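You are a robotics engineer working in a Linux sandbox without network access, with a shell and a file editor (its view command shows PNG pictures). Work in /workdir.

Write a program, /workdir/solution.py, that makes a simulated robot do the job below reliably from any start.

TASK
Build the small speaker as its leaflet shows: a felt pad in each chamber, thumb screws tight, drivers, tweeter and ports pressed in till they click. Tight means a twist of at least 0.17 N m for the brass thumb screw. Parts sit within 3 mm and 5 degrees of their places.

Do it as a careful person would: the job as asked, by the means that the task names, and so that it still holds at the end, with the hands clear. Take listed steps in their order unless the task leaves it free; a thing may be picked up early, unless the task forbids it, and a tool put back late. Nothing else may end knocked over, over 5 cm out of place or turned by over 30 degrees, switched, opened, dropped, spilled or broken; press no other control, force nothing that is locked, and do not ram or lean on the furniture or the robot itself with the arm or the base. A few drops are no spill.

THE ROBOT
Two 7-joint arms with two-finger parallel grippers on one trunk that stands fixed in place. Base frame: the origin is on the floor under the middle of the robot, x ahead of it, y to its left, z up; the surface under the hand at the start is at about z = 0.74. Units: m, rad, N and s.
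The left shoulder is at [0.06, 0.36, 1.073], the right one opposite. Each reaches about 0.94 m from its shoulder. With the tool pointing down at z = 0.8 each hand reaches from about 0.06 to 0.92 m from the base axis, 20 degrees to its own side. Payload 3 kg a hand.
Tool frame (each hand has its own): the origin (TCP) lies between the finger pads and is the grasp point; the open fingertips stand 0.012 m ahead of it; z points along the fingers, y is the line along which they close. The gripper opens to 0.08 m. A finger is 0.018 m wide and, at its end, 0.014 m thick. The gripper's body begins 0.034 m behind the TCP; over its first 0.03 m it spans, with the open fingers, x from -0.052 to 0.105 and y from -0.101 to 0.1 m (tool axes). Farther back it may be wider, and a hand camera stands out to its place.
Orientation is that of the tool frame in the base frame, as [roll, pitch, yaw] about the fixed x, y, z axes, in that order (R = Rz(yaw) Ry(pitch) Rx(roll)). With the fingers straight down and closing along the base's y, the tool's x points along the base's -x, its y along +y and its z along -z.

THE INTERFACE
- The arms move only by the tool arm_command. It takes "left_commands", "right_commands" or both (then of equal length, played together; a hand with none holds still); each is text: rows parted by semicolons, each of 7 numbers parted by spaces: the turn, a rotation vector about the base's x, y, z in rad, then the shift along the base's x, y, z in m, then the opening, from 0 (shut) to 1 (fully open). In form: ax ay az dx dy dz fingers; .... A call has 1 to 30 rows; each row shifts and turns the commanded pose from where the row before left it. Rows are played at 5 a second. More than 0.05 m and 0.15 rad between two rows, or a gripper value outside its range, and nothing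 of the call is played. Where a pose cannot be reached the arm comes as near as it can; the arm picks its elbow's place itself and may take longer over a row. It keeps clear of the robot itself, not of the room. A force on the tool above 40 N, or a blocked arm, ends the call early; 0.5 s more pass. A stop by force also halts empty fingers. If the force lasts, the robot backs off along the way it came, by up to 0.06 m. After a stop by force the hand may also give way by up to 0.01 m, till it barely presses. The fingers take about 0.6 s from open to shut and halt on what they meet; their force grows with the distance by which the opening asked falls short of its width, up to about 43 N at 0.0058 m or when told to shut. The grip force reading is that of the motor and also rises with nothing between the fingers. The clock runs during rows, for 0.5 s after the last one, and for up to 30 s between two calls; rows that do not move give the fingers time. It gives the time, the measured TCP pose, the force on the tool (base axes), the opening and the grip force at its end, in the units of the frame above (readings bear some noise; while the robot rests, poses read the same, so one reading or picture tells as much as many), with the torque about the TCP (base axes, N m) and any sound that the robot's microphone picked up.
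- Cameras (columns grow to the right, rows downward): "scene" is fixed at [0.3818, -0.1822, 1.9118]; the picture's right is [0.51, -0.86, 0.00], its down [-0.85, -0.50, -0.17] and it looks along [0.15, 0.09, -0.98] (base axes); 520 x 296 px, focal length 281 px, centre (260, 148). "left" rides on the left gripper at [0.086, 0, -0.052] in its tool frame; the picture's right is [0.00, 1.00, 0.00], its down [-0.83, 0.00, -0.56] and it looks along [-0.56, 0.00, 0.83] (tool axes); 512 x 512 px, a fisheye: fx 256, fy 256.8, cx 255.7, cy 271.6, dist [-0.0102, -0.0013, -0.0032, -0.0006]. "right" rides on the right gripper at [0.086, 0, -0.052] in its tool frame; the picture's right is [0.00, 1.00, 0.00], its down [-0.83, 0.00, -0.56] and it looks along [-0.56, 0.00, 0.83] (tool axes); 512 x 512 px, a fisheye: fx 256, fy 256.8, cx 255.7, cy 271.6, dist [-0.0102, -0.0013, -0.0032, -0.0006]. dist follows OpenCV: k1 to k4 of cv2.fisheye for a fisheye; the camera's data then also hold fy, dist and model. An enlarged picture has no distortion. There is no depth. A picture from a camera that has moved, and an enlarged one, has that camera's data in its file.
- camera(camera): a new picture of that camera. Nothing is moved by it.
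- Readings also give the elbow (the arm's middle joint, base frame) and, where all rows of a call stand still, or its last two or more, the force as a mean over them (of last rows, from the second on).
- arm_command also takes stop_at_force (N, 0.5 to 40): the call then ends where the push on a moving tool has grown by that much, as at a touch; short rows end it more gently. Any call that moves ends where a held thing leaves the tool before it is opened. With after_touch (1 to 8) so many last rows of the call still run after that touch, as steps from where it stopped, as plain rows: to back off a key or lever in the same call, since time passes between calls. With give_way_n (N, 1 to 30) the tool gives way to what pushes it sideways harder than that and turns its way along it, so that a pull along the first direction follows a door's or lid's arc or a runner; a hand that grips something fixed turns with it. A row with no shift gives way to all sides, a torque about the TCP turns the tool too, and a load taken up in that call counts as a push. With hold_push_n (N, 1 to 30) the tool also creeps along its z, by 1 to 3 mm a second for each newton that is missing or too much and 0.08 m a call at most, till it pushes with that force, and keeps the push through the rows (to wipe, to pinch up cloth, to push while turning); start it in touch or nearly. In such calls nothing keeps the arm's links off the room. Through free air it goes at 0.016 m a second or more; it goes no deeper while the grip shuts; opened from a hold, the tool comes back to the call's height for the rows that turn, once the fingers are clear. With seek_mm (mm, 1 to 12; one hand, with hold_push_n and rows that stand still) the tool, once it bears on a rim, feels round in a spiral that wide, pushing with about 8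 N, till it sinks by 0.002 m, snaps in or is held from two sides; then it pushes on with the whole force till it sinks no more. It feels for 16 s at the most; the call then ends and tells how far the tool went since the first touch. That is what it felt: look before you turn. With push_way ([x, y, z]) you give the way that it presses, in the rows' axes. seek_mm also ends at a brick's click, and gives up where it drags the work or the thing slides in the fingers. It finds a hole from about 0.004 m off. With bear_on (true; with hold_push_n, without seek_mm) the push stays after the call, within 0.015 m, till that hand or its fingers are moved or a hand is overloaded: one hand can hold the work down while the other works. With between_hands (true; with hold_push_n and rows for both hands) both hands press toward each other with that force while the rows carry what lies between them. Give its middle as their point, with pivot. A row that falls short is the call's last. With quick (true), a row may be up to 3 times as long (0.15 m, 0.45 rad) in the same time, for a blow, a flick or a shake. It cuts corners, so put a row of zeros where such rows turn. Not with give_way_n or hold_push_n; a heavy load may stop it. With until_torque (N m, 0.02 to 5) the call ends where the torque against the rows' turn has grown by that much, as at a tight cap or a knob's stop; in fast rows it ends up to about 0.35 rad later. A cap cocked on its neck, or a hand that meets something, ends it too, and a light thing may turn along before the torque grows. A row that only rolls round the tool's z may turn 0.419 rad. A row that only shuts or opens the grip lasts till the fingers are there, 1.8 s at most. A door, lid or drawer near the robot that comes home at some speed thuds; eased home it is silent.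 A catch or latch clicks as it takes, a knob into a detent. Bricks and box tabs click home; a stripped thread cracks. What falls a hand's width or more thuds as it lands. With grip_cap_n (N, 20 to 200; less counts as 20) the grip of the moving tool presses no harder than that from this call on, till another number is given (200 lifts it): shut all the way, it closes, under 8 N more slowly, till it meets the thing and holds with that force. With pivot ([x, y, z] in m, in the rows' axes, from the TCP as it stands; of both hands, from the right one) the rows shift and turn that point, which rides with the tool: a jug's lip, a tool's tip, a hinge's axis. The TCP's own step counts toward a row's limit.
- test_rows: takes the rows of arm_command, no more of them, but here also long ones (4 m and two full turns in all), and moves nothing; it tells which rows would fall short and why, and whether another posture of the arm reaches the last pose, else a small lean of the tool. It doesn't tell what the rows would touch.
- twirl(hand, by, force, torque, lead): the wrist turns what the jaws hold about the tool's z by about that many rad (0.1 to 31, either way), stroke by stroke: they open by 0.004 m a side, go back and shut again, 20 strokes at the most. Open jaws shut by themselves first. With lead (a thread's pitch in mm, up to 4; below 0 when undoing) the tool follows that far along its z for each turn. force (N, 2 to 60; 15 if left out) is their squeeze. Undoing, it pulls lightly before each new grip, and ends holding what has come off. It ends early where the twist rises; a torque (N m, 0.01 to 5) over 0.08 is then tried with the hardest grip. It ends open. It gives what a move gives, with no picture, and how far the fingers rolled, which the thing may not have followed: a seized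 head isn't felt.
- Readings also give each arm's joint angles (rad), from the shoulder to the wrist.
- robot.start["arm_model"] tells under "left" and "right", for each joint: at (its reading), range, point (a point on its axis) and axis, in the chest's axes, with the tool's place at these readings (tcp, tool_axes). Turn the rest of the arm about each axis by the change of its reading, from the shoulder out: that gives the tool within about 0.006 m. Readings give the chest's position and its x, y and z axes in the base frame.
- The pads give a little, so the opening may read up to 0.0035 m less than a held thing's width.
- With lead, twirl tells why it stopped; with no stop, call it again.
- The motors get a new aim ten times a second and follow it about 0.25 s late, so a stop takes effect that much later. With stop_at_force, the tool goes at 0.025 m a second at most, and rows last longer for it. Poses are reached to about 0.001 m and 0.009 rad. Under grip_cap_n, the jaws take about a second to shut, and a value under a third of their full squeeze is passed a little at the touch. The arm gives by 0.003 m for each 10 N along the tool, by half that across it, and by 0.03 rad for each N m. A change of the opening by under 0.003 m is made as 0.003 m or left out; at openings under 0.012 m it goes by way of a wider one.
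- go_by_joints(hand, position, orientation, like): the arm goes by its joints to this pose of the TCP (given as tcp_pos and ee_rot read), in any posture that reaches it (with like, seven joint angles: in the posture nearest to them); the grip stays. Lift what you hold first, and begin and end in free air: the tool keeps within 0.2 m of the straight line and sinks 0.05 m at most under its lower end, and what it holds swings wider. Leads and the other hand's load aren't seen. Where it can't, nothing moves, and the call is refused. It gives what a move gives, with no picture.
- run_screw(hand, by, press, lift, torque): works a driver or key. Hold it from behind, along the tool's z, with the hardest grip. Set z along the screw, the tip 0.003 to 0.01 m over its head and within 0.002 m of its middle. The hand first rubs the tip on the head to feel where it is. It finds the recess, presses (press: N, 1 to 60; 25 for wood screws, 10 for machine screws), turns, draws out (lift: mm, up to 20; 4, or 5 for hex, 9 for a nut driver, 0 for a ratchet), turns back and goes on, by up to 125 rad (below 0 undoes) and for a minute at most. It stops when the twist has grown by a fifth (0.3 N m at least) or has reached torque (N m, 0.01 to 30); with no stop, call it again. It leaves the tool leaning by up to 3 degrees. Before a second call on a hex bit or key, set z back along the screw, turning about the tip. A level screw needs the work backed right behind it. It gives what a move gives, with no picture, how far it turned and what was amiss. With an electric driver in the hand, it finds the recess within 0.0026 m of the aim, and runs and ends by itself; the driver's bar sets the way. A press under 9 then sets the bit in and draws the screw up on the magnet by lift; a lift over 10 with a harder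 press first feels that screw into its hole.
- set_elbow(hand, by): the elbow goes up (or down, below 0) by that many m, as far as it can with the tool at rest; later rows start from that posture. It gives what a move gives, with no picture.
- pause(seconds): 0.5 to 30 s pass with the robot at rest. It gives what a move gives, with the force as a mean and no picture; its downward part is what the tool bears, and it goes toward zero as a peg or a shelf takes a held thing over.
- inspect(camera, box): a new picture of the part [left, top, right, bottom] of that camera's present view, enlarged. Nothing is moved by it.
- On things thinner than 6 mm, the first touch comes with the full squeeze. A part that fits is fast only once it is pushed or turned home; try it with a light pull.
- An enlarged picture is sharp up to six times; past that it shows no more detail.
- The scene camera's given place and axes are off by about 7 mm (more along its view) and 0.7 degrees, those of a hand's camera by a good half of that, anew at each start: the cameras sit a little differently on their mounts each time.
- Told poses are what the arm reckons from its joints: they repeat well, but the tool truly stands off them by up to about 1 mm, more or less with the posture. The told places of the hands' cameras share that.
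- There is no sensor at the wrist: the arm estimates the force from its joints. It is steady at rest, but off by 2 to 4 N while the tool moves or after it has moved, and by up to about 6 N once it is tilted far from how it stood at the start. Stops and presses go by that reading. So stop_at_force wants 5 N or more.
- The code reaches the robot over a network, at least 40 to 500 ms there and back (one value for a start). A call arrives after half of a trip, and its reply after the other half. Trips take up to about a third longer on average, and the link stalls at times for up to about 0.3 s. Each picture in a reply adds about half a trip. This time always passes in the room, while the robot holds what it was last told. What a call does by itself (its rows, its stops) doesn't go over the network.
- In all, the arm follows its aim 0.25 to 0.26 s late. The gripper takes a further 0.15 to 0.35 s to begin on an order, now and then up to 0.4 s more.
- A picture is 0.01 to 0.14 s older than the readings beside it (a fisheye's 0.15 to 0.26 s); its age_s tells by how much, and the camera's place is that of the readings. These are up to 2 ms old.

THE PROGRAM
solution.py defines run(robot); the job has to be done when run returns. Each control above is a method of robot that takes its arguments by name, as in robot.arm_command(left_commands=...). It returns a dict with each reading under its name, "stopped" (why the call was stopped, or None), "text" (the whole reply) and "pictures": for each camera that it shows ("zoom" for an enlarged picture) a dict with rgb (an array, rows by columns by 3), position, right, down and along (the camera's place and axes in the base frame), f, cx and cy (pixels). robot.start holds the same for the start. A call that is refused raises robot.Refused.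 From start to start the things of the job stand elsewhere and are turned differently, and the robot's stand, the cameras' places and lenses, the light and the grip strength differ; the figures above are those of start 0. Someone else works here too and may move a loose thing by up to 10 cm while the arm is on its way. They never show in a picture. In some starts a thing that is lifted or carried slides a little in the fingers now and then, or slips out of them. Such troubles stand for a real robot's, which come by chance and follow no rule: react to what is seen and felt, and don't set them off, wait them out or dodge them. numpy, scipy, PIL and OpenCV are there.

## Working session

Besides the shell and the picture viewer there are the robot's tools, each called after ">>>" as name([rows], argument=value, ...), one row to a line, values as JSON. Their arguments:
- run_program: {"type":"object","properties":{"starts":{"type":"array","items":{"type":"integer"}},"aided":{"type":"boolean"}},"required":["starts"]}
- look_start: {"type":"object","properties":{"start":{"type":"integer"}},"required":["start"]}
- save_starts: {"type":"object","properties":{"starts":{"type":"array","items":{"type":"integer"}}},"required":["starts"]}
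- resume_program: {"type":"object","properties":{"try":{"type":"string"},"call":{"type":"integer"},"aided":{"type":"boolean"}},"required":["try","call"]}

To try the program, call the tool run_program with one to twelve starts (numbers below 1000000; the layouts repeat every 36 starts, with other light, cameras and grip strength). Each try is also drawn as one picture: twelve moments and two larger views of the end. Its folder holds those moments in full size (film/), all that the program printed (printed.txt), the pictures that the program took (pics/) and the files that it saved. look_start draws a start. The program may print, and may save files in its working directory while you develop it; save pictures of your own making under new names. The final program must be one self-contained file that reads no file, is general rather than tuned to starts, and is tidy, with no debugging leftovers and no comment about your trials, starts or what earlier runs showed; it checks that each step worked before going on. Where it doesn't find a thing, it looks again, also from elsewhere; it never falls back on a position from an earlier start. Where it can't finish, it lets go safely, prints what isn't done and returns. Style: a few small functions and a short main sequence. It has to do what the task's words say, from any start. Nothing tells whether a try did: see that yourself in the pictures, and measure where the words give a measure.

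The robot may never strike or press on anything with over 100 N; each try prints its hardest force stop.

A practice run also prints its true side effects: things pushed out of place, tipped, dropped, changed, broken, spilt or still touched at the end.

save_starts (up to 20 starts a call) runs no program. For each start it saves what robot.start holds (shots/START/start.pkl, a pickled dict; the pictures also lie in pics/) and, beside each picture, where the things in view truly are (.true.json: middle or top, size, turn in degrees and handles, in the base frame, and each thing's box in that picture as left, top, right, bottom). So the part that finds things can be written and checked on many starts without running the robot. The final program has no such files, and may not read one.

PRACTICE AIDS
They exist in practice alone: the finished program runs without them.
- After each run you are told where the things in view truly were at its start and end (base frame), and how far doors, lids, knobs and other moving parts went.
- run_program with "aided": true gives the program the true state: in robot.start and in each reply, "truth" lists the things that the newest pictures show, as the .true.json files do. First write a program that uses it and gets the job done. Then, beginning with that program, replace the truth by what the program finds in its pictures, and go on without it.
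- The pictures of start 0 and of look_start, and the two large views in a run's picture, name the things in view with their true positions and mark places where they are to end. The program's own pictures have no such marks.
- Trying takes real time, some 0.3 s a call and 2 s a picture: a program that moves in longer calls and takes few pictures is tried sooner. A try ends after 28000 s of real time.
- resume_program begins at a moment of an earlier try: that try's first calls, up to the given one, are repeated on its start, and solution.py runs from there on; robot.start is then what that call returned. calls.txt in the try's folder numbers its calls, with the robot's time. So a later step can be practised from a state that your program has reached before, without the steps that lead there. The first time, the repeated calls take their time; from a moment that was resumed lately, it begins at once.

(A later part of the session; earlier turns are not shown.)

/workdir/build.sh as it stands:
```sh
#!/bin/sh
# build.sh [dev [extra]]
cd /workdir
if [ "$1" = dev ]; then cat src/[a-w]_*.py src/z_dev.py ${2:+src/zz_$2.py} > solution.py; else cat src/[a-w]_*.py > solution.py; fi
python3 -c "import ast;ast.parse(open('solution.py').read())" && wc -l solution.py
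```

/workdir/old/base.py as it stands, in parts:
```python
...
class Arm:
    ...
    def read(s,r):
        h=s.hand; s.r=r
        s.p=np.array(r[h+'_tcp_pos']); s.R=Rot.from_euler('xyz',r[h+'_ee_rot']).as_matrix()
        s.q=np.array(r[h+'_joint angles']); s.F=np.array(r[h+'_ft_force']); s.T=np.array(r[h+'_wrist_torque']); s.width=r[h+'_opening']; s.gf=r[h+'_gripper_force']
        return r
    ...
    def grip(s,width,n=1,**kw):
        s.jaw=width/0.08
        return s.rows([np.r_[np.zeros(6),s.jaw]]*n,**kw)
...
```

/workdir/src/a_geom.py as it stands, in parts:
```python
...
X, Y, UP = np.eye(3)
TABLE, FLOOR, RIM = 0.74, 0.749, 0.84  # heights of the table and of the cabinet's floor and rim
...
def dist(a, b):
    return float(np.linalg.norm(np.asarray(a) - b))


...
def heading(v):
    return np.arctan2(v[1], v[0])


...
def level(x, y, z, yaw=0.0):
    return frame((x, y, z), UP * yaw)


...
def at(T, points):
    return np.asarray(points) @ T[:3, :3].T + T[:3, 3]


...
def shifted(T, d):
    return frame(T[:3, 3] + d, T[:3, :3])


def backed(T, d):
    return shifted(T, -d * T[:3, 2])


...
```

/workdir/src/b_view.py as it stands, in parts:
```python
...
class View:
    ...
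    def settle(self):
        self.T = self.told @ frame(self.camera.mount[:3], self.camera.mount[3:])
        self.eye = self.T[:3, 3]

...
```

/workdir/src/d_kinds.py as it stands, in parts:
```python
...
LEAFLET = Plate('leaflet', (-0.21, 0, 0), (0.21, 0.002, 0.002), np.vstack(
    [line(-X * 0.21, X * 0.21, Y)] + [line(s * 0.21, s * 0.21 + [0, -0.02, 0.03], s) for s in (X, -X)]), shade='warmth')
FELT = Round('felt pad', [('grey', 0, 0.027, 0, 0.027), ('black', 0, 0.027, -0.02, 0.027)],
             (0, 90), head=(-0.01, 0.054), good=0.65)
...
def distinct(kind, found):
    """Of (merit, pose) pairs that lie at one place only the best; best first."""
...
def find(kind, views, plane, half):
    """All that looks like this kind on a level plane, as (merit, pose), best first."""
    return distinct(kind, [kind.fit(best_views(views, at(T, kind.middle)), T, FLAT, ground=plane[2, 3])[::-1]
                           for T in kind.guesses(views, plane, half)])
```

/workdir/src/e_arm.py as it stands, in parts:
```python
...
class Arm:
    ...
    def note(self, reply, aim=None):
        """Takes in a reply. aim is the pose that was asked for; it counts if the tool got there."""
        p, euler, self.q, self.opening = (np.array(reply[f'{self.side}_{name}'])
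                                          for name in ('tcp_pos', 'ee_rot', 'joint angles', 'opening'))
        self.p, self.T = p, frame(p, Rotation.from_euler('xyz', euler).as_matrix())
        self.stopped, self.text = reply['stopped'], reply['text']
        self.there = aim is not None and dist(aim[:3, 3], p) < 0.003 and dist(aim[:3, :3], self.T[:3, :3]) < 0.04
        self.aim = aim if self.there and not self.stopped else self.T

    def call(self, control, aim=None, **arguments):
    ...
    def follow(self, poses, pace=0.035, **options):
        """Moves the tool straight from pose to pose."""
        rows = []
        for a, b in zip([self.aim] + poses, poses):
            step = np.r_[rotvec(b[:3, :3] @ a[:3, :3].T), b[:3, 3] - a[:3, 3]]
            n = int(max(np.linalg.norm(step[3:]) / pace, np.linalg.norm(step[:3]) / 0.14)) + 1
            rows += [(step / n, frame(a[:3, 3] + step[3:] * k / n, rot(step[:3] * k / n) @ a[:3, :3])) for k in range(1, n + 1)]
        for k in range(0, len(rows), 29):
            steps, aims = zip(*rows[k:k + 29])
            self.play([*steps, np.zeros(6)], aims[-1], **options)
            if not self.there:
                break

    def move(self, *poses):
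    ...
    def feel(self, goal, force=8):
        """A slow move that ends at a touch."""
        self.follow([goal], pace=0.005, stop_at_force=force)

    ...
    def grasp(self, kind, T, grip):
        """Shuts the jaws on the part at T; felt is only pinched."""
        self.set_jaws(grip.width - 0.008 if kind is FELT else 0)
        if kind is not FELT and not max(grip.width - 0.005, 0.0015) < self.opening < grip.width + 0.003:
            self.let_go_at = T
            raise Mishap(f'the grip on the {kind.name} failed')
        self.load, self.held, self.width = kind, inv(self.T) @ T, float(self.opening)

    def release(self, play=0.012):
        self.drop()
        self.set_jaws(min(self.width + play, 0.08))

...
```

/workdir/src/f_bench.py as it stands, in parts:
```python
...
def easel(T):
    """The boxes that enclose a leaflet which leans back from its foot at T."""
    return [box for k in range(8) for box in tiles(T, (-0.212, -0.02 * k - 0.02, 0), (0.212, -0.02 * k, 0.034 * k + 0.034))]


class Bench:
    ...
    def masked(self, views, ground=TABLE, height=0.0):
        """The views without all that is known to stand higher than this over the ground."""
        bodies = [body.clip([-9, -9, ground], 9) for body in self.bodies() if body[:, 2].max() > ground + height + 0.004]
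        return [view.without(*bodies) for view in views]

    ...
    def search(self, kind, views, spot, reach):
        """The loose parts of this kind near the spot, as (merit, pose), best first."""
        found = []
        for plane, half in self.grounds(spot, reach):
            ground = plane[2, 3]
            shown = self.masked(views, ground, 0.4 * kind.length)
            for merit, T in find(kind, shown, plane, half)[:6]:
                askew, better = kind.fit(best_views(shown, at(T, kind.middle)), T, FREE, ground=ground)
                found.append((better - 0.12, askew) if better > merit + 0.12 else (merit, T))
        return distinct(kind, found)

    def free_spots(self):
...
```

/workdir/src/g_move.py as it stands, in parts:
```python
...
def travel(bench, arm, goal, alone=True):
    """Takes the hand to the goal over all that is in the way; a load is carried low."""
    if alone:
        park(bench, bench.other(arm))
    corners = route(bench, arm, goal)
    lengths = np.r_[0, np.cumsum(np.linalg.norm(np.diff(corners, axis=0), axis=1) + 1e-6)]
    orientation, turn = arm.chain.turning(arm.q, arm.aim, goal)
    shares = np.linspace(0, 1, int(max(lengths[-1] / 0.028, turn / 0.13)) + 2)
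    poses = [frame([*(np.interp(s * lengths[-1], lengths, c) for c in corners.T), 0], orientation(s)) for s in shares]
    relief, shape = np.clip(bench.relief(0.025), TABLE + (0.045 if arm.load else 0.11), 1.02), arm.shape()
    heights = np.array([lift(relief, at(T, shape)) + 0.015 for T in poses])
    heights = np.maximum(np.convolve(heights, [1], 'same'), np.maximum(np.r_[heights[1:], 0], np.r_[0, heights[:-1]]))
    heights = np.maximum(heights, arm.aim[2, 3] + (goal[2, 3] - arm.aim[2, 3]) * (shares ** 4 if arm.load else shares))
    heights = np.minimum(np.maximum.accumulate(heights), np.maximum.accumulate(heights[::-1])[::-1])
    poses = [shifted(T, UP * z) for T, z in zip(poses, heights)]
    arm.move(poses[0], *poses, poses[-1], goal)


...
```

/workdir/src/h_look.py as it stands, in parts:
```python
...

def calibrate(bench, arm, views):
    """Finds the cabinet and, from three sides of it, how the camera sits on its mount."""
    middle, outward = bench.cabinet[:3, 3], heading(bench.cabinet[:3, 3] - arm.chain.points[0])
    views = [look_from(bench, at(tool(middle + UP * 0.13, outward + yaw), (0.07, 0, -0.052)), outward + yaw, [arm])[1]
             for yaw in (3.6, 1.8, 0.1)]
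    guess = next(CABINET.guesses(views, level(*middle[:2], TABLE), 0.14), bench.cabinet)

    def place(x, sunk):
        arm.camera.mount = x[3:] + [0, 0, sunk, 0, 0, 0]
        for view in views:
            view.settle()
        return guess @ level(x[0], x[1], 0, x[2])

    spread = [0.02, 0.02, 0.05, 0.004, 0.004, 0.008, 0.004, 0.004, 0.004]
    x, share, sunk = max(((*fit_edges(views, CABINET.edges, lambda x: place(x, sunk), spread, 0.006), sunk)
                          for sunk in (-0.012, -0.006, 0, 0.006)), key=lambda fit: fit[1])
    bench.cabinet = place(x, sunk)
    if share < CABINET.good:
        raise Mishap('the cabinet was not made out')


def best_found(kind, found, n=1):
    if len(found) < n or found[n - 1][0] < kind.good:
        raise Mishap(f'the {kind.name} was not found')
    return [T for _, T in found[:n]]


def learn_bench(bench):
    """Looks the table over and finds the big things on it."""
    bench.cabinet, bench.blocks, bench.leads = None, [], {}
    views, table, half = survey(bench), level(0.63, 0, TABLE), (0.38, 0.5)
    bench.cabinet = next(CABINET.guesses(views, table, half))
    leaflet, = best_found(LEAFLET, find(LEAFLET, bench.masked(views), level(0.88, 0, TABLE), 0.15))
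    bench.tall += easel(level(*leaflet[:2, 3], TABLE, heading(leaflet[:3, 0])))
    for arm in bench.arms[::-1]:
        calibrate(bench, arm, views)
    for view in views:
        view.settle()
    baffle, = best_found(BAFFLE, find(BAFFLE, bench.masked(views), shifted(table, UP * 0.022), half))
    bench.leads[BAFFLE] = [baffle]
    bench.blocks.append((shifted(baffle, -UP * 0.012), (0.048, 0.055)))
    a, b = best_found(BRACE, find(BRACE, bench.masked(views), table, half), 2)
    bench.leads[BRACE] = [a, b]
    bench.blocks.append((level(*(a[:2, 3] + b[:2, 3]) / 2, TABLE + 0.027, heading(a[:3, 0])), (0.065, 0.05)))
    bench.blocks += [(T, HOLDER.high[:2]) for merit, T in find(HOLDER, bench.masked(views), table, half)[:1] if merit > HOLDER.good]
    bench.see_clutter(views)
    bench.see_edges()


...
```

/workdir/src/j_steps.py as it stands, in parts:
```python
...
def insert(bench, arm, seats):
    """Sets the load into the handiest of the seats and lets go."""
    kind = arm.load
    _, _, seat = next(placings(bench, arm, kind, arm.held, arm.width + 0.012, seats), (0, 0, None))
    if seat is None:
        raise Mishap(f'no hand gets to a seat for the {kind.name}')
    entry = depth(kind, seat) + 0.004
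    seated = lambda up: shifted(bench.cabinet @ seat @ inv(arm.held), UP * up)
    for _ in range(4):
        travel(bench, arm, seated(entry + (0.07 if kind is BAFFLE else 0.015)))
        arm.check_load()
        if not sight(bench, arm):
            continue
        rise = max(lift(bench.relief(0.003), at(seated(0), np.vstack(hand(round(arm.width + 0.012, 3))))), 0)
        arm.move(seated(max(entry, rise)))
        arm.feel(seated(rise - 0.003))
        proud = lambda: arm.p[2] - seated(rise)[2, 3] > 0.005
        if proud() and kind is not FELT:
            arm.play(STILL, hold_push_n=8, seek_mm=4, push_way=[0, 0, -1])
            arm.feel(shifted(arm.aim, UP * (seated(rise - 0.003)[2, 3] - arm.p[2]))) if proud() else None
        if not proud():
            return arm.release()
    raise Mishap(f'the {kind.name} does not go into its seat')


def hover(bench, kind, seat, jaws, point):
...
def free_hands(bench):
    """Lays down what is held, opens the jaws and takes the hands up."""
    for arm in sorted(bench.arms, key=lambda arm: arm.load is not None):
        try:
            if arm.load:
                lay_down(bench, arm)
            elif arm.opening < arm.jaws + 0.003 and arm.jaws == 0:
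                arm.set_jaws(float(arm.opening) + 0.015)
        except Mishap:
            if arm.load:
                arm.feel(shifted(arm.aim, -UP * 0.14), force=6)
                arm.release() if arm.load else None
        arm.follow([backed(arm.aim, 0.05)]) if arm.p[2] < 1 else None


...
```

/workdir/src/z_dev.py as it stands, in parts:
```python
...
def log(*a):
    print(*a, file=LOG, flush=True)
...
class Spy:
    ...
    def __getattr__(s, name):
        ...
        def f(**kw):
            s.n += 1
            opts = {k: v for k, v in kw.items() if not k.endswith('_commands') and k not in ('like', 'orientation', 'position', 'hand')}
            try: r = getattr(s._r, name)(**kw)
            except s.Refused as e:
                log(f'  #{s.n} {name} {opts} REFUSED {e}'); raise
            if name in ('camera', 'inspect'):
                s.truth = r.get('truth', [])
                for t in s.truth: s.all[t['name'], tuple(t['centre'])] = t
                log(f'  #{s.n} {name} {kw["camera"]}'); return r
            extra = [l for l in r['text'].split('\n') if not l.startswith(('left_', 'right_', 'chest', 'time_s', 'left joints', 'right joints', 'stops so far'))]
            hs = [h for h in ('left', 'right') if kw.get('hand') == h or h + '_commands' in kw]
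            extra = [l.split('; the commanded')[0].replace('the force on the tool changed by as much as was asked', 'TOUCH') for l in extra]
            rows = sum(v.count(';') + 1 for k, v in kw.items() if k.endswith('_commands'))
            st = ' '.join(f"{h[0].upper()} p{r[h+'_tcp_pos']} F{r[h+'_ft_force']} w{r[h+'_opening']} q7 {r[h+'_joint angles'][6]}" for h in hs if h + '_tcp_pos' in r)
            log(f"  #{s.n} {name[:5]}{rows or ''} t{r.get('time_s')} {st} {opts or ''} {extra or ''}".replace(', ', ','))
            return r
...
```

View /workdir/m.png

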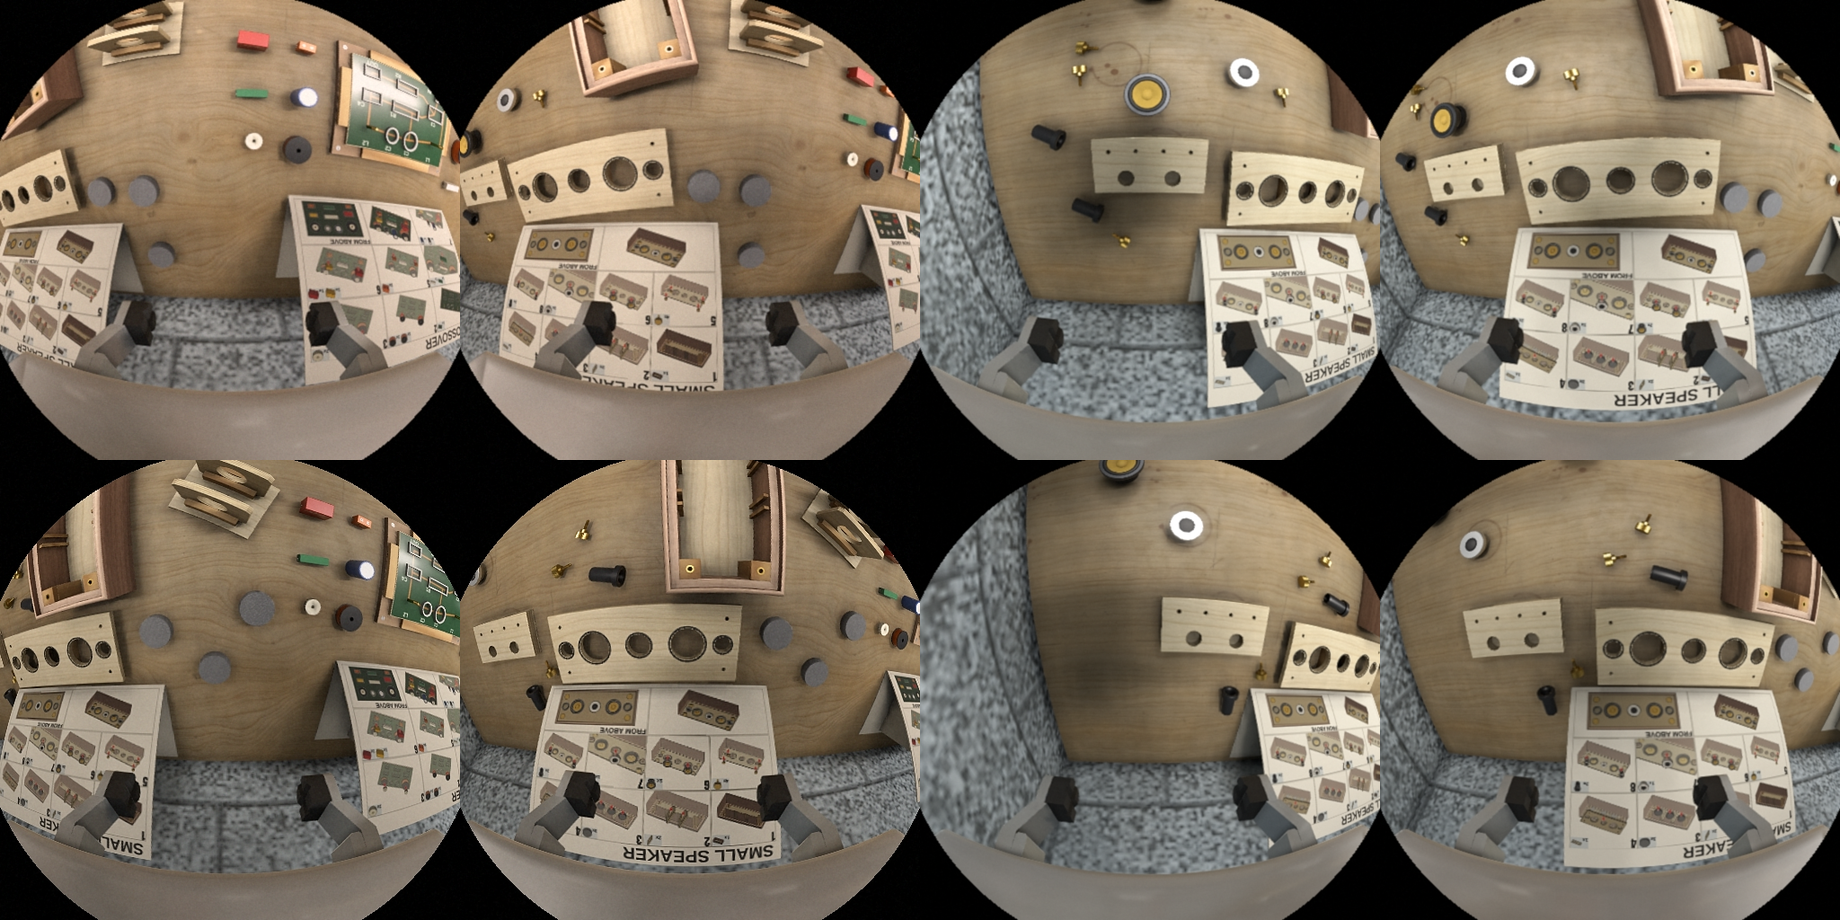

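```bash
cd /workdir; cat > ed.py <<'E'
def rep(p,a,b,n=1):
    p='/workdir/src/'+p; s=open(p).read()
    assert s.count(a)>=1,(p,a[:60])
    assert n!=1 or s.count(a)==1,('many',p,a[:60])
    open(p,'w').write(s.replace(a,b))
E
python3 - <<'E'
import sys; sys.path.insert(0,'/workdir')
from ed import rep
rep('e_arm.py',"""        self.there = aim is not None and dist(aim[:3, 3], p) < 0.003 and dist(aim[:3, :3], self.T[:3, :3]) < 0.04
        self.aim = aim if self.there and not self.stopped else self.T
""","""        self.off = np.inf if aim is None or self.stopped else max(dist(aim[:3, 3], p), 0.07 * dist(aim[:3, :3], self.T[:3, :3]))
        self.aim = aim if self.off < 0.003 else self.T
""")
rep('e_arm.py',"""            if not self.there:
                break
""","""            if self.off > 0.02:
                break
""")
rep('e_arm.py',"""        if not self.there:
            raise Mishap""","""        if 0.003 <= self.off < 0.02:
            self.follow([poses[-1]])
        if self.off > 0.006:
            raise Mishap""")
rep('e_arm.py',"""        if kind is not FELT and not max(grip.width - 0.005, 0.0015) < self.opening < grip.width + 0.003:
""","""        if kind is not FELT and not max(grip.width - 0.005, 0.0015) < self.opening < (grip.width or 0.07) + 0.003:
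""")
rep('e_arm.py','''"""Shuts the jaws on the part at T; felt is only pinched."""''','''"""Shuts the jaws on the part at T; felt is only pinched. A grip of width 0 takes any width."""''')
rep('g_move.py',"np.maximum(np.convolve(heights, [1], 'same'), np.maximum(np.r_[heights[1:], 0], np.r_[0, heights[:-1]]))","np.max([heights, np.r_[heights[1:], 0], np.r_[0, heights[:-1]]], 0)")
rep('h_look.py',"def calibrate(bench, arm, views):","def calibrate(bench, arm):")
rep('h_look.py',"""    leaflet, = best_found(LEAFLET, find(LEAFLET, bench.masked(views), level(0.88, 0, TABLE), 0.15))
    bench.tall += easel(level(*leaflet[:2, 3], TABLE, heading(leaflet[:3, 0])))
    for arm in bench.arms[::-1]:
        calibrate(bench, arm, views)
    for view in views:
        view.settle()
""","""    for arm in bench.arms[::-1]:
        calibrate(bench, arm)
    for view in views:
        view.settle()
    leaflet, = best_found(LEAFLET, find(LEAFLET, bench.masked(views), level(0.88, 0, TABLE), (0.12, 0.25)))
    bench.tall += easel(level(*leaflet[:2, 3], TABLE, heading(leaflet[:3, 0])))
""")
rep('f_bench.py',"""        return distinct(kind, found)
""","""        return distinct(kind, [(merit, T) for merit, T in found if (at(T, kind.middle)[:2] > self.low + 0.008).all()])
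""")
rep('j_steps.py',"""            arm.feel(shifted(arm.aim, UP * (seated(rise - 0.003)[2, 3] - arm.p[2]))) if proud() else None
""","""            if proud():
                arm.feel(shifted(arm.aim, UP * (seated(rise - 0.003)[2, 3] - arm.p[2])))
""")
rep('j_steps.py',"""                arm.release() if arm.load else None
        arm.follow([backed(arm.aim, 0.05)]) if arm.p[2] < 1 else None
""","""                arm.release()
        if arm.p[2] < 1:
            arm.follow([backed(arm.aim, 0.05)])
""")
rep('z_dev.py',"""            log(f"  #{s.n} {name[:5]}{rows or ''} t{r.get('time_s')} {st} {opts or ''} {extra or ''}".replace(', ', ','))""",
"""            log(f"  #{s.n} {name[:5]}{rows or ''} t{r.get('time_s')} {st} {opts or ''} {extra or ''}".replace(', ', ',') + ' || ' + ' '.join(str(r.get(h + '_joint angles')) for h in hs))""")
E
cat > lg.sh <<'E'
#!/bin/sh
# lg.sh run start [from [to]] : compact log
sed 's/ || .*//' /workdir/runs/$1_start$2/log.txt | grep -v "^ *[~^]\|^  File\|camera \(left\|right\)$\|inspect \(left\|right\)$" | sed "s/'//g; s/stop_at_force/saf/g; s/arm_c/a/" | awk -v a="${3:-0}" -v b="${4:-99999}" '{ if (match($0,/^  #[0-9]+/)) n=substr($0,4,RLENGTH-3)+0; if (n>=a && n<=b) print }' | cut -c1-${W:-260}
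E
chmod +x lg.sh; ./build.sh dev
```

```text
1440 solution.py
```

>>> run_program(starts=[3,10,12], aided=true)

```text
start 3: the program ran to its end; ended at 192 s after 61 calls; force stops 0; side effects: none; picture: runs/015_start3/film.png
truly, at the start (base frame, m): small speaker cabinet middle [0.507, 0.142, 0.79], turned 2.0 degrees; window brace middle [0.496, 0.369, 0.787], turned -118.0 degrees; window brace middle [0.542, 0.345, 0.787], turned -118.0 degrees; felt pad middle [0.7, 0.407, 0.75], turned -94.0 degrees; felt pad middle [0.735, 0.249, 0.75], turned 15.0 degrees; felt pad middle [0.802, 0.343, 0.75], turned 17.0 degrees; small baffle middle [0.754, 0.03, 0.768], turned -89.0 degrees; brass thumb screw middle [0.56, -0.052, 0.751], turned 157.0 degrees; brass thumb screw middle [0.407, -0.019, 0.751], turned -68.0 degrees; brass thumb screw middle [0.619, -0.094, 0.751], turned 104.0 degrees; brass thumb screw middle [0.795, -0.16, 0.751], turned -167.0 degrees; cone driver middle [0.41, -0.144, 0.762], turned 72.0 degrees; cone driver middle [0.469, -0.401, 0.762], turned -87.0 degrees; dome tweeter middle [0.568, -0.314, 0.753], turned 51.0 degrees; port tube middle [0.642, -0.017, 0.755], turned -22.0 degrees; port tube middle [0.862, -0.214, 0.755], turned 3.0 degrees
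truly, at the end (base frame, m): small speaker cabinet middle [0.507, 0.142, 0.79], turned 2.0 degrees; window brace middle [0.494, 0.37, 0.787], turned -118.0 degrees; window brace middle [0.545, 0.143, 0.787], turned 92.0 degrees; felt pad middle [0.7, 0.407, 0.75], turned -94.0 degrees; felt pad middle [0.735, 0.249, 0.75], turned 15.0 degrees; felt pad middle [0.802, 0.343, 0.75], turned 17.0 degrees; small baffle middle [0.754, 0.03, 0.768], turned -89.0 degrees; brass thumb screw middle [0.56, -0.052, 0.751], turned 157.0 degrees; brass thumb screw middle [0.407, -0.019, 0.751], turned -68.0 degrees; brass thumb screw middle [0.619, -0.094, 0.751], turned 104.0 degrees; brass thumb screw middle [0.795, -0.16, 0.751], turned -167.0 degrees; cone driver middle [0.41, -0.144, 0.762], turned 72.0 degrees; cone driver middle [0.469, -0.401, 0.762], turned -87.0 degrees; dome tweeter middle [0.568, -0.314, 0.753], turned 51.0 degrees; port tube middle [0.642, -0.017, 0.755], turned -22.0 degrees; port tube middle [0.862, -0.214, 0.755], turned 3.0 degrees
Trying again, as the brace is not in its seat.
^^^^^^^^^^^^^^^^^^^^^^^^^^^^
  File "solution.py", line 302, in <lambda>
    x = least_squares(lambda x: np.r_[soft * np.arctan(misses(x) / soft), 0.3 * x / spread], x, x_scale=spread, max_nfev=12).x
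                                                       ~~~~~~^^^
  File "solution.py", line 299, in misses
    return np.concatenate([((v.project(points[ok]) - uv[ok]) * n[ok]).sum(1) for v, (_, ok, uv, n) in zip(views, hits)])
           ~~~~~~~~~~~~~~^^^^^^^^^^^^^^^^^^^^^^^^^^^^^^^^^^^^^^^^^^^^^^^^^^^^^^^^^^^^^^^^^^^^^^^^^^^^^^^^^^^^^^^^^^^^^^^
ValueError: need at least one array to concatenate

start 10: the program ran to its end; ended at 914 s after 289 calls; force stops 0; side effects: none; picture: runs/015_start10/film.png
truly, at the start (base frame, m): small speaker cabinet middle [0.442, 0.009, 0.79], turned -169.0 degrees; window brace middle [0.466, 0.223, 0.787], turned -93.0 degrees; window brace middle [0.518, 0.22, 0.787], turned -93.0 degrees; felt pad middle [0.766, 0.122, 0.75], turned 13.0 degrees; felt pad middle [0.908, 0.222, 0.75], turned -53.0 degrees; felt pad middle [0.771, 0.21, 0.75], turned -150.0 degrees; small baffle middle [0.741, -0.083, 0.768], turned -86.0 degrees; brass thumb screw middle [0.857, -0.413, 0.751], turned -126.0 degrees; brass thumb screw middle [0.532, -0.448, 0.751], turned 77.0 degrees; brass thumb screw middle [0.591, -0.151, 0.751], turned 17.0 degrees; brass thumb screw middle [0.578, -0.461, 0.751], turned 2.0 degrees; cone driver middle [0.616, -0.363, 0.762], turned 143.0 degrees; cone driver middle [0.425, -0.353, 0.762], turned -145.0 degrees; dome tweeter middle [0.566, -0.227, 0.753], turned 16.0 degrees; port tube middle [0.665, -0.518, 0.755], turned -36.0 degrees; port tube middle [0.795, -0.464, 0.755], turned -32.0 degrees
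truly, at the end (base frame, m): small speaker cabinet middle [0.443, 0.01, 0.79], turned -169.0 degrees; window brace middle [0.405, 0.003, 0.787], turned 101.0 degrees; window brace middle [0.481, 0.018, 0.787], turned 101.0 degrees; felt pad middle [0.766, 0.122, 0.75], turned 13.0 degrees; felt pad middle [0.908, 0.222, 0.75], turned -53.0 degrees; felt pad middle [0.525, 0.024, 0.759], turned -43.0 degrees; small baffle middle [0.741, -0.083, 0.768], turned -86.0 degrees; brass thumb screw middle [0.857, -0.413, 0.751], turned -126.0 degrees; brass thumb screw middle [0.532, -0.448, 0.751], turned 77.0 degrees; brass thumb screw middle [0.591, -0.151, 0.751], turned 17.0 degrees; brass thumb screw middle [0.578, -0.461, 0.751], turned 2.0 degrees; cone driver middle [0.616, -0.363, 0.762], turned 143.0 degrees; cone driver middle [0.425, -0.353, 0.762], turned -145.0 degrees; dome tweeter middle [0.566, -0.227, 0.753], turned 16.0 degrees; port tube middle [0.665, -0.518, 0.755], turned -36.0 degrees; port tube middle [0.795, -0.464, 0.755], turned -32.0 degrees
Trying again, as the brace is not in its seat.
Trying again, as the grip on the brace failed.
Trying again, as no hand gets to the felt pad.
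Trying again, as no hand gets to the felt pad.
Trying again, as no hand gets to the felt pad.
Trying again, as no hand gets to the felt pad.
Trying again, as no hand gets to the felt pad.
Trying again, as no hand gets to the felt pad.
Trying again, as no hand gets to the felt pad.
Trying again, as no hand gets to a place to look from.
Trying again, as no hand gets to the felt pad.
Trying again, as no hand gets to the felt pad.
Trying again, as the felt pad has shifted in the fingers.
Trying again, as no hand gets to the felt pad.
Trying again, as no hand gets to the felt pad.
Trying again, as no hand gets to the felt pad.
Not finished, as a felt pad could not be fitted. Still to fit: 2 x felt pad, 1 x baffle, 4 x thumb screw, 2 x driver, 1 x tweeter, 2 x port.

start 12: the program ran to its end; ended at 1015 s after 325 calls; force stops 0; side effects: none; picture: runs/015_start12/film.png
truly, at the start (base frame, m): small speaker cabinet middle [0.589, 0.039, 0.79], turned -90.0 degrees; window brace middle [0.539, 0.319, 0.787], turned -89.0 degrees; window brace middle [0.591, 0.32, 0.787], turned -89.0 degrees; felt pad middle [0.39, 0.27, 0.75], turned -46.0 degrees; felt pad middle [0.781, 0.372, 0.75], turned -97.0 degrees; felt pad middle [0.677, 0.284, 0.75], turned 49.0 degrees; small baffle middle [0.749, -0.001, 0.768], turned -86.0 degrees; brass thumb screw middle [0.563, -0.246, 0.751], turned -53.0 degrees; brass thumb screw middle [0.548, -0.449, 0.751], turned -33.0 degrees; brass thumb screw middle [0.42, -0.126, 0.751], turned 107.0 degrees; brass thumb screw middle [0.42, -0.322, 0.751], turned 99.0 degrees; cone driver middle [0.447, -0.03, 0.762], turned 123.0 degrees; cone driver middle [0.327, -0.226, 0.762], turned 126.0 degrees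; dome tweeter middle [0.856, -0.355, 0.753], turned 155.0 degrees; port tube middle [0.938, -0.225, 0.755], turned 105.0 degrees; port tube middle [0.472, -0.399, 0.755], turned -146.0 degrees
truly, at the end (base frame, m): small speaker cabinet middle [0.58, 0.043, 0.79], turned -87.0 degrees; window brace middle [0.578, 0.081, 0.787], turned 3.0 degrees; window brace middle [0.582, 0.005, 0.787], turned 3.0 degrees; felt pad middle [0.573, 0.124, 0.759], turned 3.0 degrees; felt pad middle [0.574, 0.042, 0.759], turned -95.0 degrees; felt pad middle [0.581, -0.042, 0.759], turned -28.0 degrees; small baffle middle [0.749, -0.001, 0.768], turned -86.0 degrees; brass thumb screw middle [0.563, -0.246, 0.751], turned -53.0 degrees; brass thumb screw middle [0.548, -0.449, 0.751], turned -33.0 degrees; brass thumb screw middle [0.42, -0.126, 0.751], turned 107.0 degrees; brass thumb screw middle [0.42, -0.322, 0.751], turned 99.0 degrees; cone driver middle [0.447, -0.03, 0.762], turned 123.0 degrees; cone driver middle [0.327, -0.226, 0.762], turned 126.0 degrees; dome tweeter middle [0.856, -0.355, 0.753], turned 155.0 degrees; port tube middle [0.938, -0.225, 0.755], turned 105.0 degrees; port tube middle [0.472, -0.399, 0.755], turned -146.0 degrees
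Trying again, as the brace does not go into its seat.
Trying again, as the brace slipped out.
Trying again, as the brace does not go into its seat.
Trying again, as the felt pad is no longer there.
Trying again, as the felt pad has to be laid down elsewhere first.
Trying again, as the felt pad slipped out.
Trying again, as the left arm fell short.
Trying again, as the felt pad has to be laid down elsewhere first.
^^^^^^^^^^^^^^^^^^^^^^^^^^^^
  File "solution.py", line 302, in <lambda>
    x = least_squares(lambda x: np.r_[soft * np.arctan(misses(x) / soft), 0.3 * x / spread], x, x_scale=spread, max_nfev=12).x
                                                       ~~~~~~^^^
  File "solution.py", line 299, in misses
    return np.concatenate([((v.project(points[ok]) - uv[ok]) * n[ok]).sum(1) for v, (_, ok, uv, n) in zip(views, hits)])
           ~~~~~~~~~~~~~~^^^^^^^^^^^^^^^^^^^^^^^^^^^^^^^^^^^^^^^^^^^^^^^^^^^^^^^^^^^^^^^^^^^^^^^^^^^^^^^^^^^^^^^^^^^^^^^
ValueError: need at least one array to concatenate
```

```bash
cd /workdir; W=230 ./lg.sh 015 3 33 | grep -v "^ *[a-z]* *=\|^    "; ./lg.sh 015 10 30 36 | grep "^[<>]"
```

```text
  #34 a19 t103.3 L p[0.4919,0.1487,0.97] F[-0.6,1.6,-0.7] w0.0799 q7 -3.051  
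< calibrate 5s left [ 0.0062 -0.0018 -0.0026 -0.0023  0.0019  0.0033] [0.5057 0.1425 0.84  ] yaw 1.6 tilt 0 [err [-1.3  0.5 -0. ] true tilt 0 yaw 2.0]
> best_found leaflet [(0.62, [ 0.839  -0.0179  0.7399] yaw 90.0 tilt 0), (0.36, [0.8373 0.1139 0.7399] yaw 89.3 tilt 0)]
> best_found baffle [(0.65, [0.7509 0.0297 0.7737] yaw 89.7 tilt 0)]
> best_found brace [(0.62, [0.5407 0.3475 0.8264] yaw 61.8 tilt 0), (0.57, [0.4951 0.3716 0.8259] yaw 62.4 tilt 0), (0.53, [0.992  0.2109 0.8252] yaw 163.3 tilt 0)]
< learn_bench 56s low [ 0.212 -0.558] blocks [[0.7509 0.0297 0.7617] yaw 89.7 tilt 0, [0.5179 0.3596 0.767 ] yaw 61.8 tilt 0, [ 0.7197 -0.2603  0.7648] yaw 89.8 tilt 0]
> fetch ===== brace (2 to go) after call 35
  #36 a30 t140.5 L p[0.6274,0.4194,0.9374] F[-0.3,1.2,-1.2] w0.0799 q7 -0.185  
  #37 a3 t141.7 L p[0.6275,0.4193,0.9376] F[-0.2,1.2,-1.2] w0.0799 q7 -0.187  
  #39 a11 t145.3 L p[0.5975,0.279,0.9375] F[0.1,2.2,-0.2] w0.0799 q7 0.11  
< search 5s brace 0.73 [0.543 0.348 0.817] t4 | 0.62 [0.531 0.336 0.746] t90 | 0.47 [0.54  0.362 0.851] t0 | 0.42 [0.548 0.416 0.745] t90 | 0.38 [0.521 0.376 0.825] t0 | 0.38 [0.484 0.306 0.852] t0
< locate 6s [0.5429 0.3482 0.8172] yaw 61.7 tilt 4 [err [-1.3  2.2 -7.7] true tilt 0 yaw -118.0]
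< plan 1s left final True w 0.009 lean 4 cam -118
  #41 a14 t156.3 L p[0.5463,0.3516,0.8604] F[1.5,1.6,0.8] w0.0286 q7 0.941  
  fit pick brace merit 0.61 moved [-2.1 -3.   0.4] turned [-0.  -0.  -0.4] [err [-3.4 -0.8 -7.2] true tilt 0 yaw -118.0]
  #43 a2 t158.0 L p[0.5425,0.3472,0.8367] F[0.8,1.8,-1.1] w0.0286 q7 0.918  
  #44 a7 t160.0 L p[0.5413,0.3473,0.8111] F[-0.7,1.3,1.7] w0.0286 q7 0.881 {saf: 8} 
  #45 a2 t161.5 L p[0.5415,0.3472,0.8112] F[0.1,0.6,1.8] w0.0086 q7 0.881  
< grasp 0s held [ 0.0025 -0.0002 -0.0064] z [ 0.003 -0.001 -1.   ]
  #46 a2 t162.5 L p[0.5435,0.3478,0.8412] F[0.2,0.7,-0.3] w0.0086 q7 0.923  
> insert 
  #47 a27 t168.8 L p[0.5453,0.1444,0.9279] F[-0.1,0.7,-0.1] w0.0086 q7 -1.117  
  #48 a2 t169.8 L p[0.5439,0.1405,0.9295] F[0.6,0.5,-0.7] w0.0086 q7 -1.103  
  fit check_load brace merit 0.83 moved [-0.8  0.2  6. ] turned [-2.   0.5 -0.3] [err [-1.4  0.1 -1.1] true tilt 3 yaw 92.0]
< check_load 0s held [ 0.0028 -0.0009 -0.0124] z [ 0.037  0.009 -0.999] [err [-1.4  0.1 -1.1] true tilt 3 yaw 92.0]
  fit sight cabinet merit 0.95 moved [-0.4  0.6  0.2] turned [-0.  -0.1  0.1] [err [-1.7  1.1  0.2] true tilt 0 yaw 2.0]
< sight 0s True [0.5053 0.1432 0.8402] yaw 1.7 tilt 0 [err [-1.7  1.1  0.2] true tilt 0 yaw 2.0]
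  #51 a2 t172.1 L p[0.5447,0.1418,0.9077] F[0.2,-0.7,0.2] w0.0086 q7 -1.059  
  #52 a21 t177.0 L p[0.5454,0.1411,0.8114] F[-0.5,0.2,2.1] w0.0086 q7 -1.037 {saf: 8} 
  #53 a2 t178.2 L p[0.5452,0.1414,0.8101] F[0.3,1.4,-0.3] w0.0206 q7 -1.037  
> finished [ 0.0385  0.     -0.015 ]
  #54 a7 t180.4 L p[0.5437,0.1436,0.8882] F[0.0,0.4,-0.6] w0.0701 q7 -1.133  
  fit sight cabinet merit 0.92 moved [ 0.1 -0.   0.7] turned [-0.4 -0.1  0.1] [err [-1.5  0.8  0.7] true tilt 0 yaw 2.0]
< sight 0s True [0.5054 0.1431 0.8407] yaw 1.8 tilt 0 [err [-1.5  0.8  0.7] true tilt 0 yaw 2.0]
  fit hover brace merit 0.57 moved [ 0.1 -5.   0. ] turned [-0.   0.  -0.6] [err [-1.  -4.   0.8] true tilt 0 yaw 92.0]
> free_hands 
  #57 a3 t183.2 L p[0.5438,0.1438,0.9377] F[0.3,0.1,-2.0] w0.0701 q7 -1.145  
< finished 0s False
> fetch ===== brace (2 to go) after call 57
  #58 a18 t187.7 L p[0.6311,0.2128,0.9392] F[0.2,2.4,0.9] w0.0701 q7 0.202  
  #60 a11 t191.3 L p[0.6012,0.0728,0.9393] F[0.0,2.3,-0.5] w0.0701 q7 0.442  
Traceback (most recent call last):
ValueError: need at least one array to concatenate

< calibrate 5s left [ 0.      0.0023 -0.0127 -0.0022 -0.0018 -0.0009] [0.4438 0.0109 0.84  ] yaw 11.1 tilt 0 [err [ 1.8  1.9 -0. ] true tilt 0 yaw -169.0]
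> best_found leaflet [(0.9, [ 0.8387 -0.0565  0.7413] yaw 89.8 tilt 0), (0.53, [0.8397 0.1187 0.74  ] yaw 89.6 tilt 0)]
> best_found baffle [(0.96, [ 0.7419 -0.082   0.7741] yaw 94.2 tilt 0)]
> best_found brace [(0.82, [0.5192 0.222  0.8254] yaw 87.6 tilt 0), (0.71, [0.4674 0.2217 0.8257] yaw 87.2 tilt 0), (0.49, [ 1.0003 -0.3494  0.8248] yaw 1.2 tilt 0)]
< learn_bench 55s low [ 0.214 -0.654] blocks [[ 0.7419 -0.082   0.7621] yaw 94.2 tilt 0, [0.4933 0.2218 0.767 ] yaw 87.6 tilt 0, [ 0.7208 -0.359   0.7647] yaw 89.8 tilt 0]
> fetch ===== brace (2 to go) after call 35
```

```bash
cd /workdir; W=210 ./lg.sh 015 10 35 140 | grep -v "^  #[0-9]* a[0-9]* [^{[]*\[[^]]*\] F\[[^]]*\] w[0-9.]* q7 [-0-9.]* *$" 
```

```text
< search 9s brace 0.88 [0.519 0.22  0.827] t0 | 0.61 [0.567 0.071 0.91 ] t0 | 0.53 [0.465 0.215 0.744] t90 | 0.51 [0.493 0.235 0.745] t90 | 0.47 [0.59  0.051 0.845] t90 | 0.46 [0.511 0.055 0.91 ] t0
< locate 10s [0.5192 0.2202 0.8271] yaw 87.1 tilt 0 [err [1.2 0.2 2.1] true tilt 0 yaw -93.0]
< plan 1s left final True w 0.009 lean 0 cam -93
  fit pick brace merit 0.84 moved [ 0.3  3.3 -0.2] turned [-0.  -0.  -0.3] [err [1.5 3.5 2. ] true tilt 0 yaw -93.0]
  #45 a7 t172.2 L p[0.5205,0.2245,0.8208] F[-0.3,1.7,1.2] w0.0291 q7 1.885 {saf: 8} 
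< grasp 0s held [ 0.0012  0.0005 -0.0063] z [ 0.003  0.002 -1.   ]
> insert 
  fit check_load brace merit 0.83 moved [ 1.3  3.1 -3.5] turned [ 0.7 -0.2 -0.4] [err [ 1.9  0.7 -1.1] true tilt 1 yaw 101.0]
< check_load 0s held [ 0.0039  0.0024 -0.0027] z [-0.008 -0.004 -1.   ] [err [ 1.9  0.7 -1.1] true tilt 1 yaw 101.0]
  fit sight cabinet merit 0.92 moved [-0.4  0.2 -0. ] turned [ 0.  -0.   0.1] [err [ 1.4  2.2 -0. ] true tilt 0 yaw -169.0]
< sight 0s True [0.4434 0.0111 0.84  ] yaw 11.1 tilt 0 [err [ 1.4  2.2 -0. ] true tilt 0 yaw -169.0]
  #52 a21 t189.5 L p[0.4796,0.014,0.8207] F[-2.1,1.1,5.6] w0.0083 q7 -0.396 {saf: 8} 
> finished [ 0.0385  0.     -0.015 ]
  fit sight cabinet merit 0.94 moved [ 0.6 -0.4  0.1] turned [ 0.1  0.  -0.1] [err [2.  1.8 0.1] true tilt 0 yaw -169.0]
< sight 0s True [0.444  0.0107 0.8401] yaw 11.1 tilt 0 [err [2.  1.8 0.1] true tilt 0 yaw -169.0]
  fit hover brace merit 0.52 moved [  3.4 -21.5   0.2] turned [-0.   0.  -0.1] [err [  6.2 -20.3   0.3] true tilt 0 yaw 101.0]
> free_hands 
< finished 0s False
> fetch ===== brace (2 to go) after call 57
< search 8s brace 0.88 [ 0.448 -0.05   0.902] t1 | 0.84 [0.48  0.02  0.827] t0 | 0.54 [ 0.415 -0.03   0.825] t0 | 0.44 [0.562 0.045 0.744] t90 | 0.37 [ 0.447 -0.051  0.83 ] t90 | 0.36 [ 0.609 -0.028  0.925] t0
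< locate 9s [ 0.4476 -0.05    0.9016] yaw 11.0 tilt 1 [err [-31.2 -67.4  76.6] true tilt 0 yaw 101.0]
< plan 1s left final True w 0.009 lean 1 cam -169
  fit pick brace merit 0.94 moved [-27.1  -3.7   0.7] turned [-0.   0.   0.1] [err [-58.3 -71.1  77.3] true tilt 0 yaw 101.0]
  #65 a7 t222.8 L p[0.4196,-0.0527,0.896] F[0.5,0.9,0.8] w0.0286 q7 1.171 {saf: 8} 
!! grasp: the grip on the brace failed
> free_hands 
> fetch ===== brace (2 to go) after call 68
< search 8s brace 0.78 [0.481 0.018 0.826] t0 | 0.50 [ 0.441 -0.003  0.928] t0 | 0.48 [ 0.411 -0.063  0.826] t90 | 0.45 [0.344 0.002 0.827] t90 | 0.44 [ 0.55  -0.035  0.826] t94 | 0.43 [ 0.383 -0.041  0.746] t9
< locate 9s [0.4808 0.0182 0.8258] yaw 100.8 tilt 0 [err [1.6 1.1 0.8] true tilt 0 yaw 101.0]
< plan 1s left final True w 0.009 lean 0 cam 101
  fit pick brace merit 0.38 moved [-0.5 -0.1  0. ] turned [ 0.   0.  -0.7] [err [1.1 1.1 0.8] true tilt 0 yaw 101.0]
  #76 a7 t252.8 L p[0.4798,0.0191,0.8189] F[-1.0,3.1,-0.9] w0.029 q7 -0.398 {saf: 8} 
< grasp 0s held [-0.0011  0.0004 -0.007 ] z [ 0.005  0.002 -1.   ]
> insert 
  fit check_load brace merit 0.70 moved [ 1.5  0.3 -7.2] turned [-1.7 -0.3 -0. ] [err [ 1.8 -0.5 -6.2] true tilt 1 yaw 101.0]
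< check_load 0s held [-0.0011  0.0018  0.0003] z [ 0.034  0.002 -0.999] [err [ 1.8 -0.5 -6.2] true tilt 1 yaw 101.0]
  fit sight cabinet merit 0.93 moved [0.7 0.4 0.1] turned [ 0.1 -0.   0.1] [err [1.7 2.3 0.1] true tilt 0 yaw -169.0]
< sight 0s True [0.4446 0.0112 0.8401] yaw 11.1 tilt 0 [err [1.7 2.3 0.1] true tilt 0 yaw -169.0]
  #83 a21 t263.1 L p[0.48,0.0188,0.891] F[0.2,-0.3,0.8] w0.0086 q7 -0.45 {saf: 8} [stopped in row 8 (left hand): TOUCH]
  #84 a2 t270.2 L p[0.4802,0.0195,0.8189] F[-0.8,1.2,-0.6] w0.0086 q7 -0.382 {hold_push_n: 8,seek_mm: 4,push_way: [0,0,-1]} [the left tool went since the first touch: [-0.0004,0.0005,-0.0718],stopped in row 2 (
> finished [ 0.0385  0.     -0.015 ]
  fit sight cabinet merit 0.93 moved [0.1 0.4 0. ] turned [0.1 0.  0. ] [err [1.7 1.7 0. ] true tilt 0 yaw -169.0]
< sight 0s True [0.4448 0.0116 0.84  ] yaw 11.2 tilt 0 [err [1.7 1.7 0. ] true tilt 0 yaw -169.0]
  fit hover brace merit 0.58 moved [-0.6  1.6  0.2] turned [-0.   0.  -0.1] [err [0.9 2.7 0.3] true tilt 0 yaw 101.0]
  #90 a7 t279.3 L p[0.4819,0.0207,0.837] F[-0.2,0.6,2.0] w0.0 q7 -0.356 {saf: 6} [stopped in row 6 (left hand): TOUCH]
  #91 a10 t282.1 L p[0.4823,0.0207,0.837] F[-2.2,2.5,9.0] w0.0 q7 -0.358 {hold_push_n: 10} 
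< finished 0s True
> fetch ===== brace (1 to go) after call 91
< search 5s brace 0.85 [0.468 0.222 0.827] t0 | 0.54 [0.54  0.207 0.744] t90 | 0.51 [0.521 0.235 0.746] t90 | 0.42 [0.51  0.221 0.826] t0 | 0.30 [0.483 0.16  0.853] t0 | 0.22 [0.459 0.193 0.771] t90
< locate 6s [0.4681 0.2221 0.8271] yaw 86.6 tilt 0 [err [ 1.1 -0.9  2.1] true tilt 0 yaw -93.0]
< plan 1s left final True w 0.009 lean 0 cam -93
  fit pick brace merit 0.78 moved [ 0.3  6.1 -0.2] turned [-0.   0.  -0.2] [err [1.5 5.2 2. ] true tilt 0 yaw -93.0]
  #100 a7 t307.9 L p[0.4691,0.2283,0.8207] F[-0.5,1.9,-0.2] w0.029 q7 1.929 {saf: 8} 
< grasp 0s held [ 0.0002  0.0004 -0.0065] z [ 0.004 -0.002 -1.   ]
> insert 
  fit check_load brace merit 0.68 moved [ 1.2  5.6 -5.7] turned [-0.1  0.1  0.4] [err [ 1.6  1.  -1. ] true tilt 1 yaw 102.0]
< check_load 0s held [ 0.0054  0.0027 -0.0007] z [ 0.006  0.001 -1.   ] [err [ 1.6  1.  -1. ] true tilt 1 yaw 102.0]
  fit sight cabinet merit 0.93 moved [-0.2 -0.2 -0.1] turned [ 0. -0. -0.] [err [ 1.6  1.4 -0.1] true tilt 0 yaw -169.0]
< sight 0s True [0.4446 0.0114 0.8399] yaw 11.1 tilt 0 [err [ 1.6  1.4 -0.1] true tilt 0 yaw -169.0]
  #107 a21 t325.4 L p[0.406,-0.0013,0.8232] F[0.3,1.8,1.3] w0.0082 q7 -0.284 {saf: 8} [stopped in row 21 (left hand): TOUCH]
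> finished [-0.0385  0.     -0.015 ]
  fit sight cabinet merit 0.93 moved [-0.2 -0.3  0.1] turned [ 0.1 -0.   0. ] [err [1.4 1.2 0.1] true tilt 0 yaw -169.0]
< sight 0s True [0.4444 0.0111 0.8401] yaw 11.1 tilt 0 [err [1.4 1.2 0.1] true tilt 0 yaw -169.0]
  fit hover brace merit 0.46 moved [ 1.1 -2.7  0.2] turned [-0.  -0.  -0.5] [err [ 2.7 -1.9  0.3] true tilt 0 yaw 101.0]
  #113 a7 t334.8 L p[0.4075,0.0009,0.8372] F[0.4,2.7,0.4] w0.0 q7 -0.25 {saf: 6} [stopped in row 6 (left hand): TOUCH]
  #114 a10 t337.5 L p[0.4081,0.0011,0.8371] F[-1.7,5.6,11.2] w0.0 q7 -0.25 {hold_push_n: 10} 
< finished 1s True
> fetch ===== felt pad (3 to go) after call 114
< search 21s felt pad 0.82 [0.768 0.123 0.76 ] t0 | 0.80 [0.773 0.212 0.76 ] t0 | 0.77 [0.91  0.222 0.76 ] t0 | 0.67 [0.806 0.481 0.767] t90 | 0.58 [0.816 0.485 0.76 ] t0 | 0.57 [0.928 0.486 0.76 ] t0
< search 4s felt pad 0.90 [0.773 0.212 0.76 ] t0 | 0.88 [0.768 0.124 0.76 ] t0 | 0.83 [0.912 0.224 0.76 ] t0 | 0.15 [0.737 0.033 0.788] t83 | 0.11 [ 0.728 -0.146  0.801] t90 | 0.08 [ 0.745 -0.075  0.801] t90
< locate 26s [0.7676 0.1241 0.76  ] yaw 0.0 tilt 0 [err [1.6 2.1 0. ] true tilt 0 yaw 13.0]
!! plan: no hand gets to the felt pad
> free_hands 
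> fetch ===== felt pad (3 to go) after call 121
< search 2s felt pad 0.90 [0.767 0.124 0.76 ] t0 | 0.90 [0.773 0.212 0.76 ] t0 | 0.83 [0.911 0.223 0.76 ] t0
< locate 3s [0.7673 0.1238 0.76  ] yaw 0.0 tilt 0 [err [1.3 1.8 0. ] true tilt 0 yaw 13.0]
!! plan: no hand gets to the felt pad
> free_hands 
> fetch ===== felt pad (3 to go) after call 126
< search 2s felt pad 0.93 [0.772 0.212 0.76 ] t0 | 0.88 [0.767 0.124 0.76 ] t0 | 0.83 [0.907 0.224 0.755] t17 | 0.76 [0.908 0.225 0.767] t90
< locate 3s [0.7718 0.2122 0.76  ] yaw 0.0 tilt 0 [err [0.8 2.2 0. ] true tilt 0 yaw -150.0]
< plan 1s left final True w 0.054 lean 0 cam 135
  fit pick felt pad merit 0.92 moved [ 1.9 -1.5  0. ] turned [0. 0. 0.] [err [2.6 0.7 0. ] true tilt 0 yaw -150.0]
  #134 a7 t415.7 L p[0.7731,0.2106,0.757] F[-2.9,0.5,1.1] w0.0738 q7 -0.471 {saf: 8} 
< grasp 0s held [-0.0003  0.0006 -0.0032] z [-0.003  0.006 -1.   ]
> insert 
  fit check_load felt pad merit 0.90 moved [4.1 4.8 1.1] turned [-4.4  2.9  0. ] [err [ 2.7  4.8 -0.1] true tilt 3 yaw -43.0]
< check_load 0s held [-0.0066 -0.0002 -0.0043] z [-0.094  0.006 -0.996] [err [ 2.7  4.8 -0.1] true tilt 3 yaw -43.0]
  fit sight cabinet merit 0.93 moved [-0.   0.7  0.9] turned [ 0.1 -0.  -0.1] [err [1.4 1.8 0.9] true tilt 0 yaw -169.0]
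< sight 0s True [0.4444 0.0118 0.8409] yaw 11.0 tilt 0 [err [1.4 1.8 0.9] true tilt 0 yaw -169.0]
```

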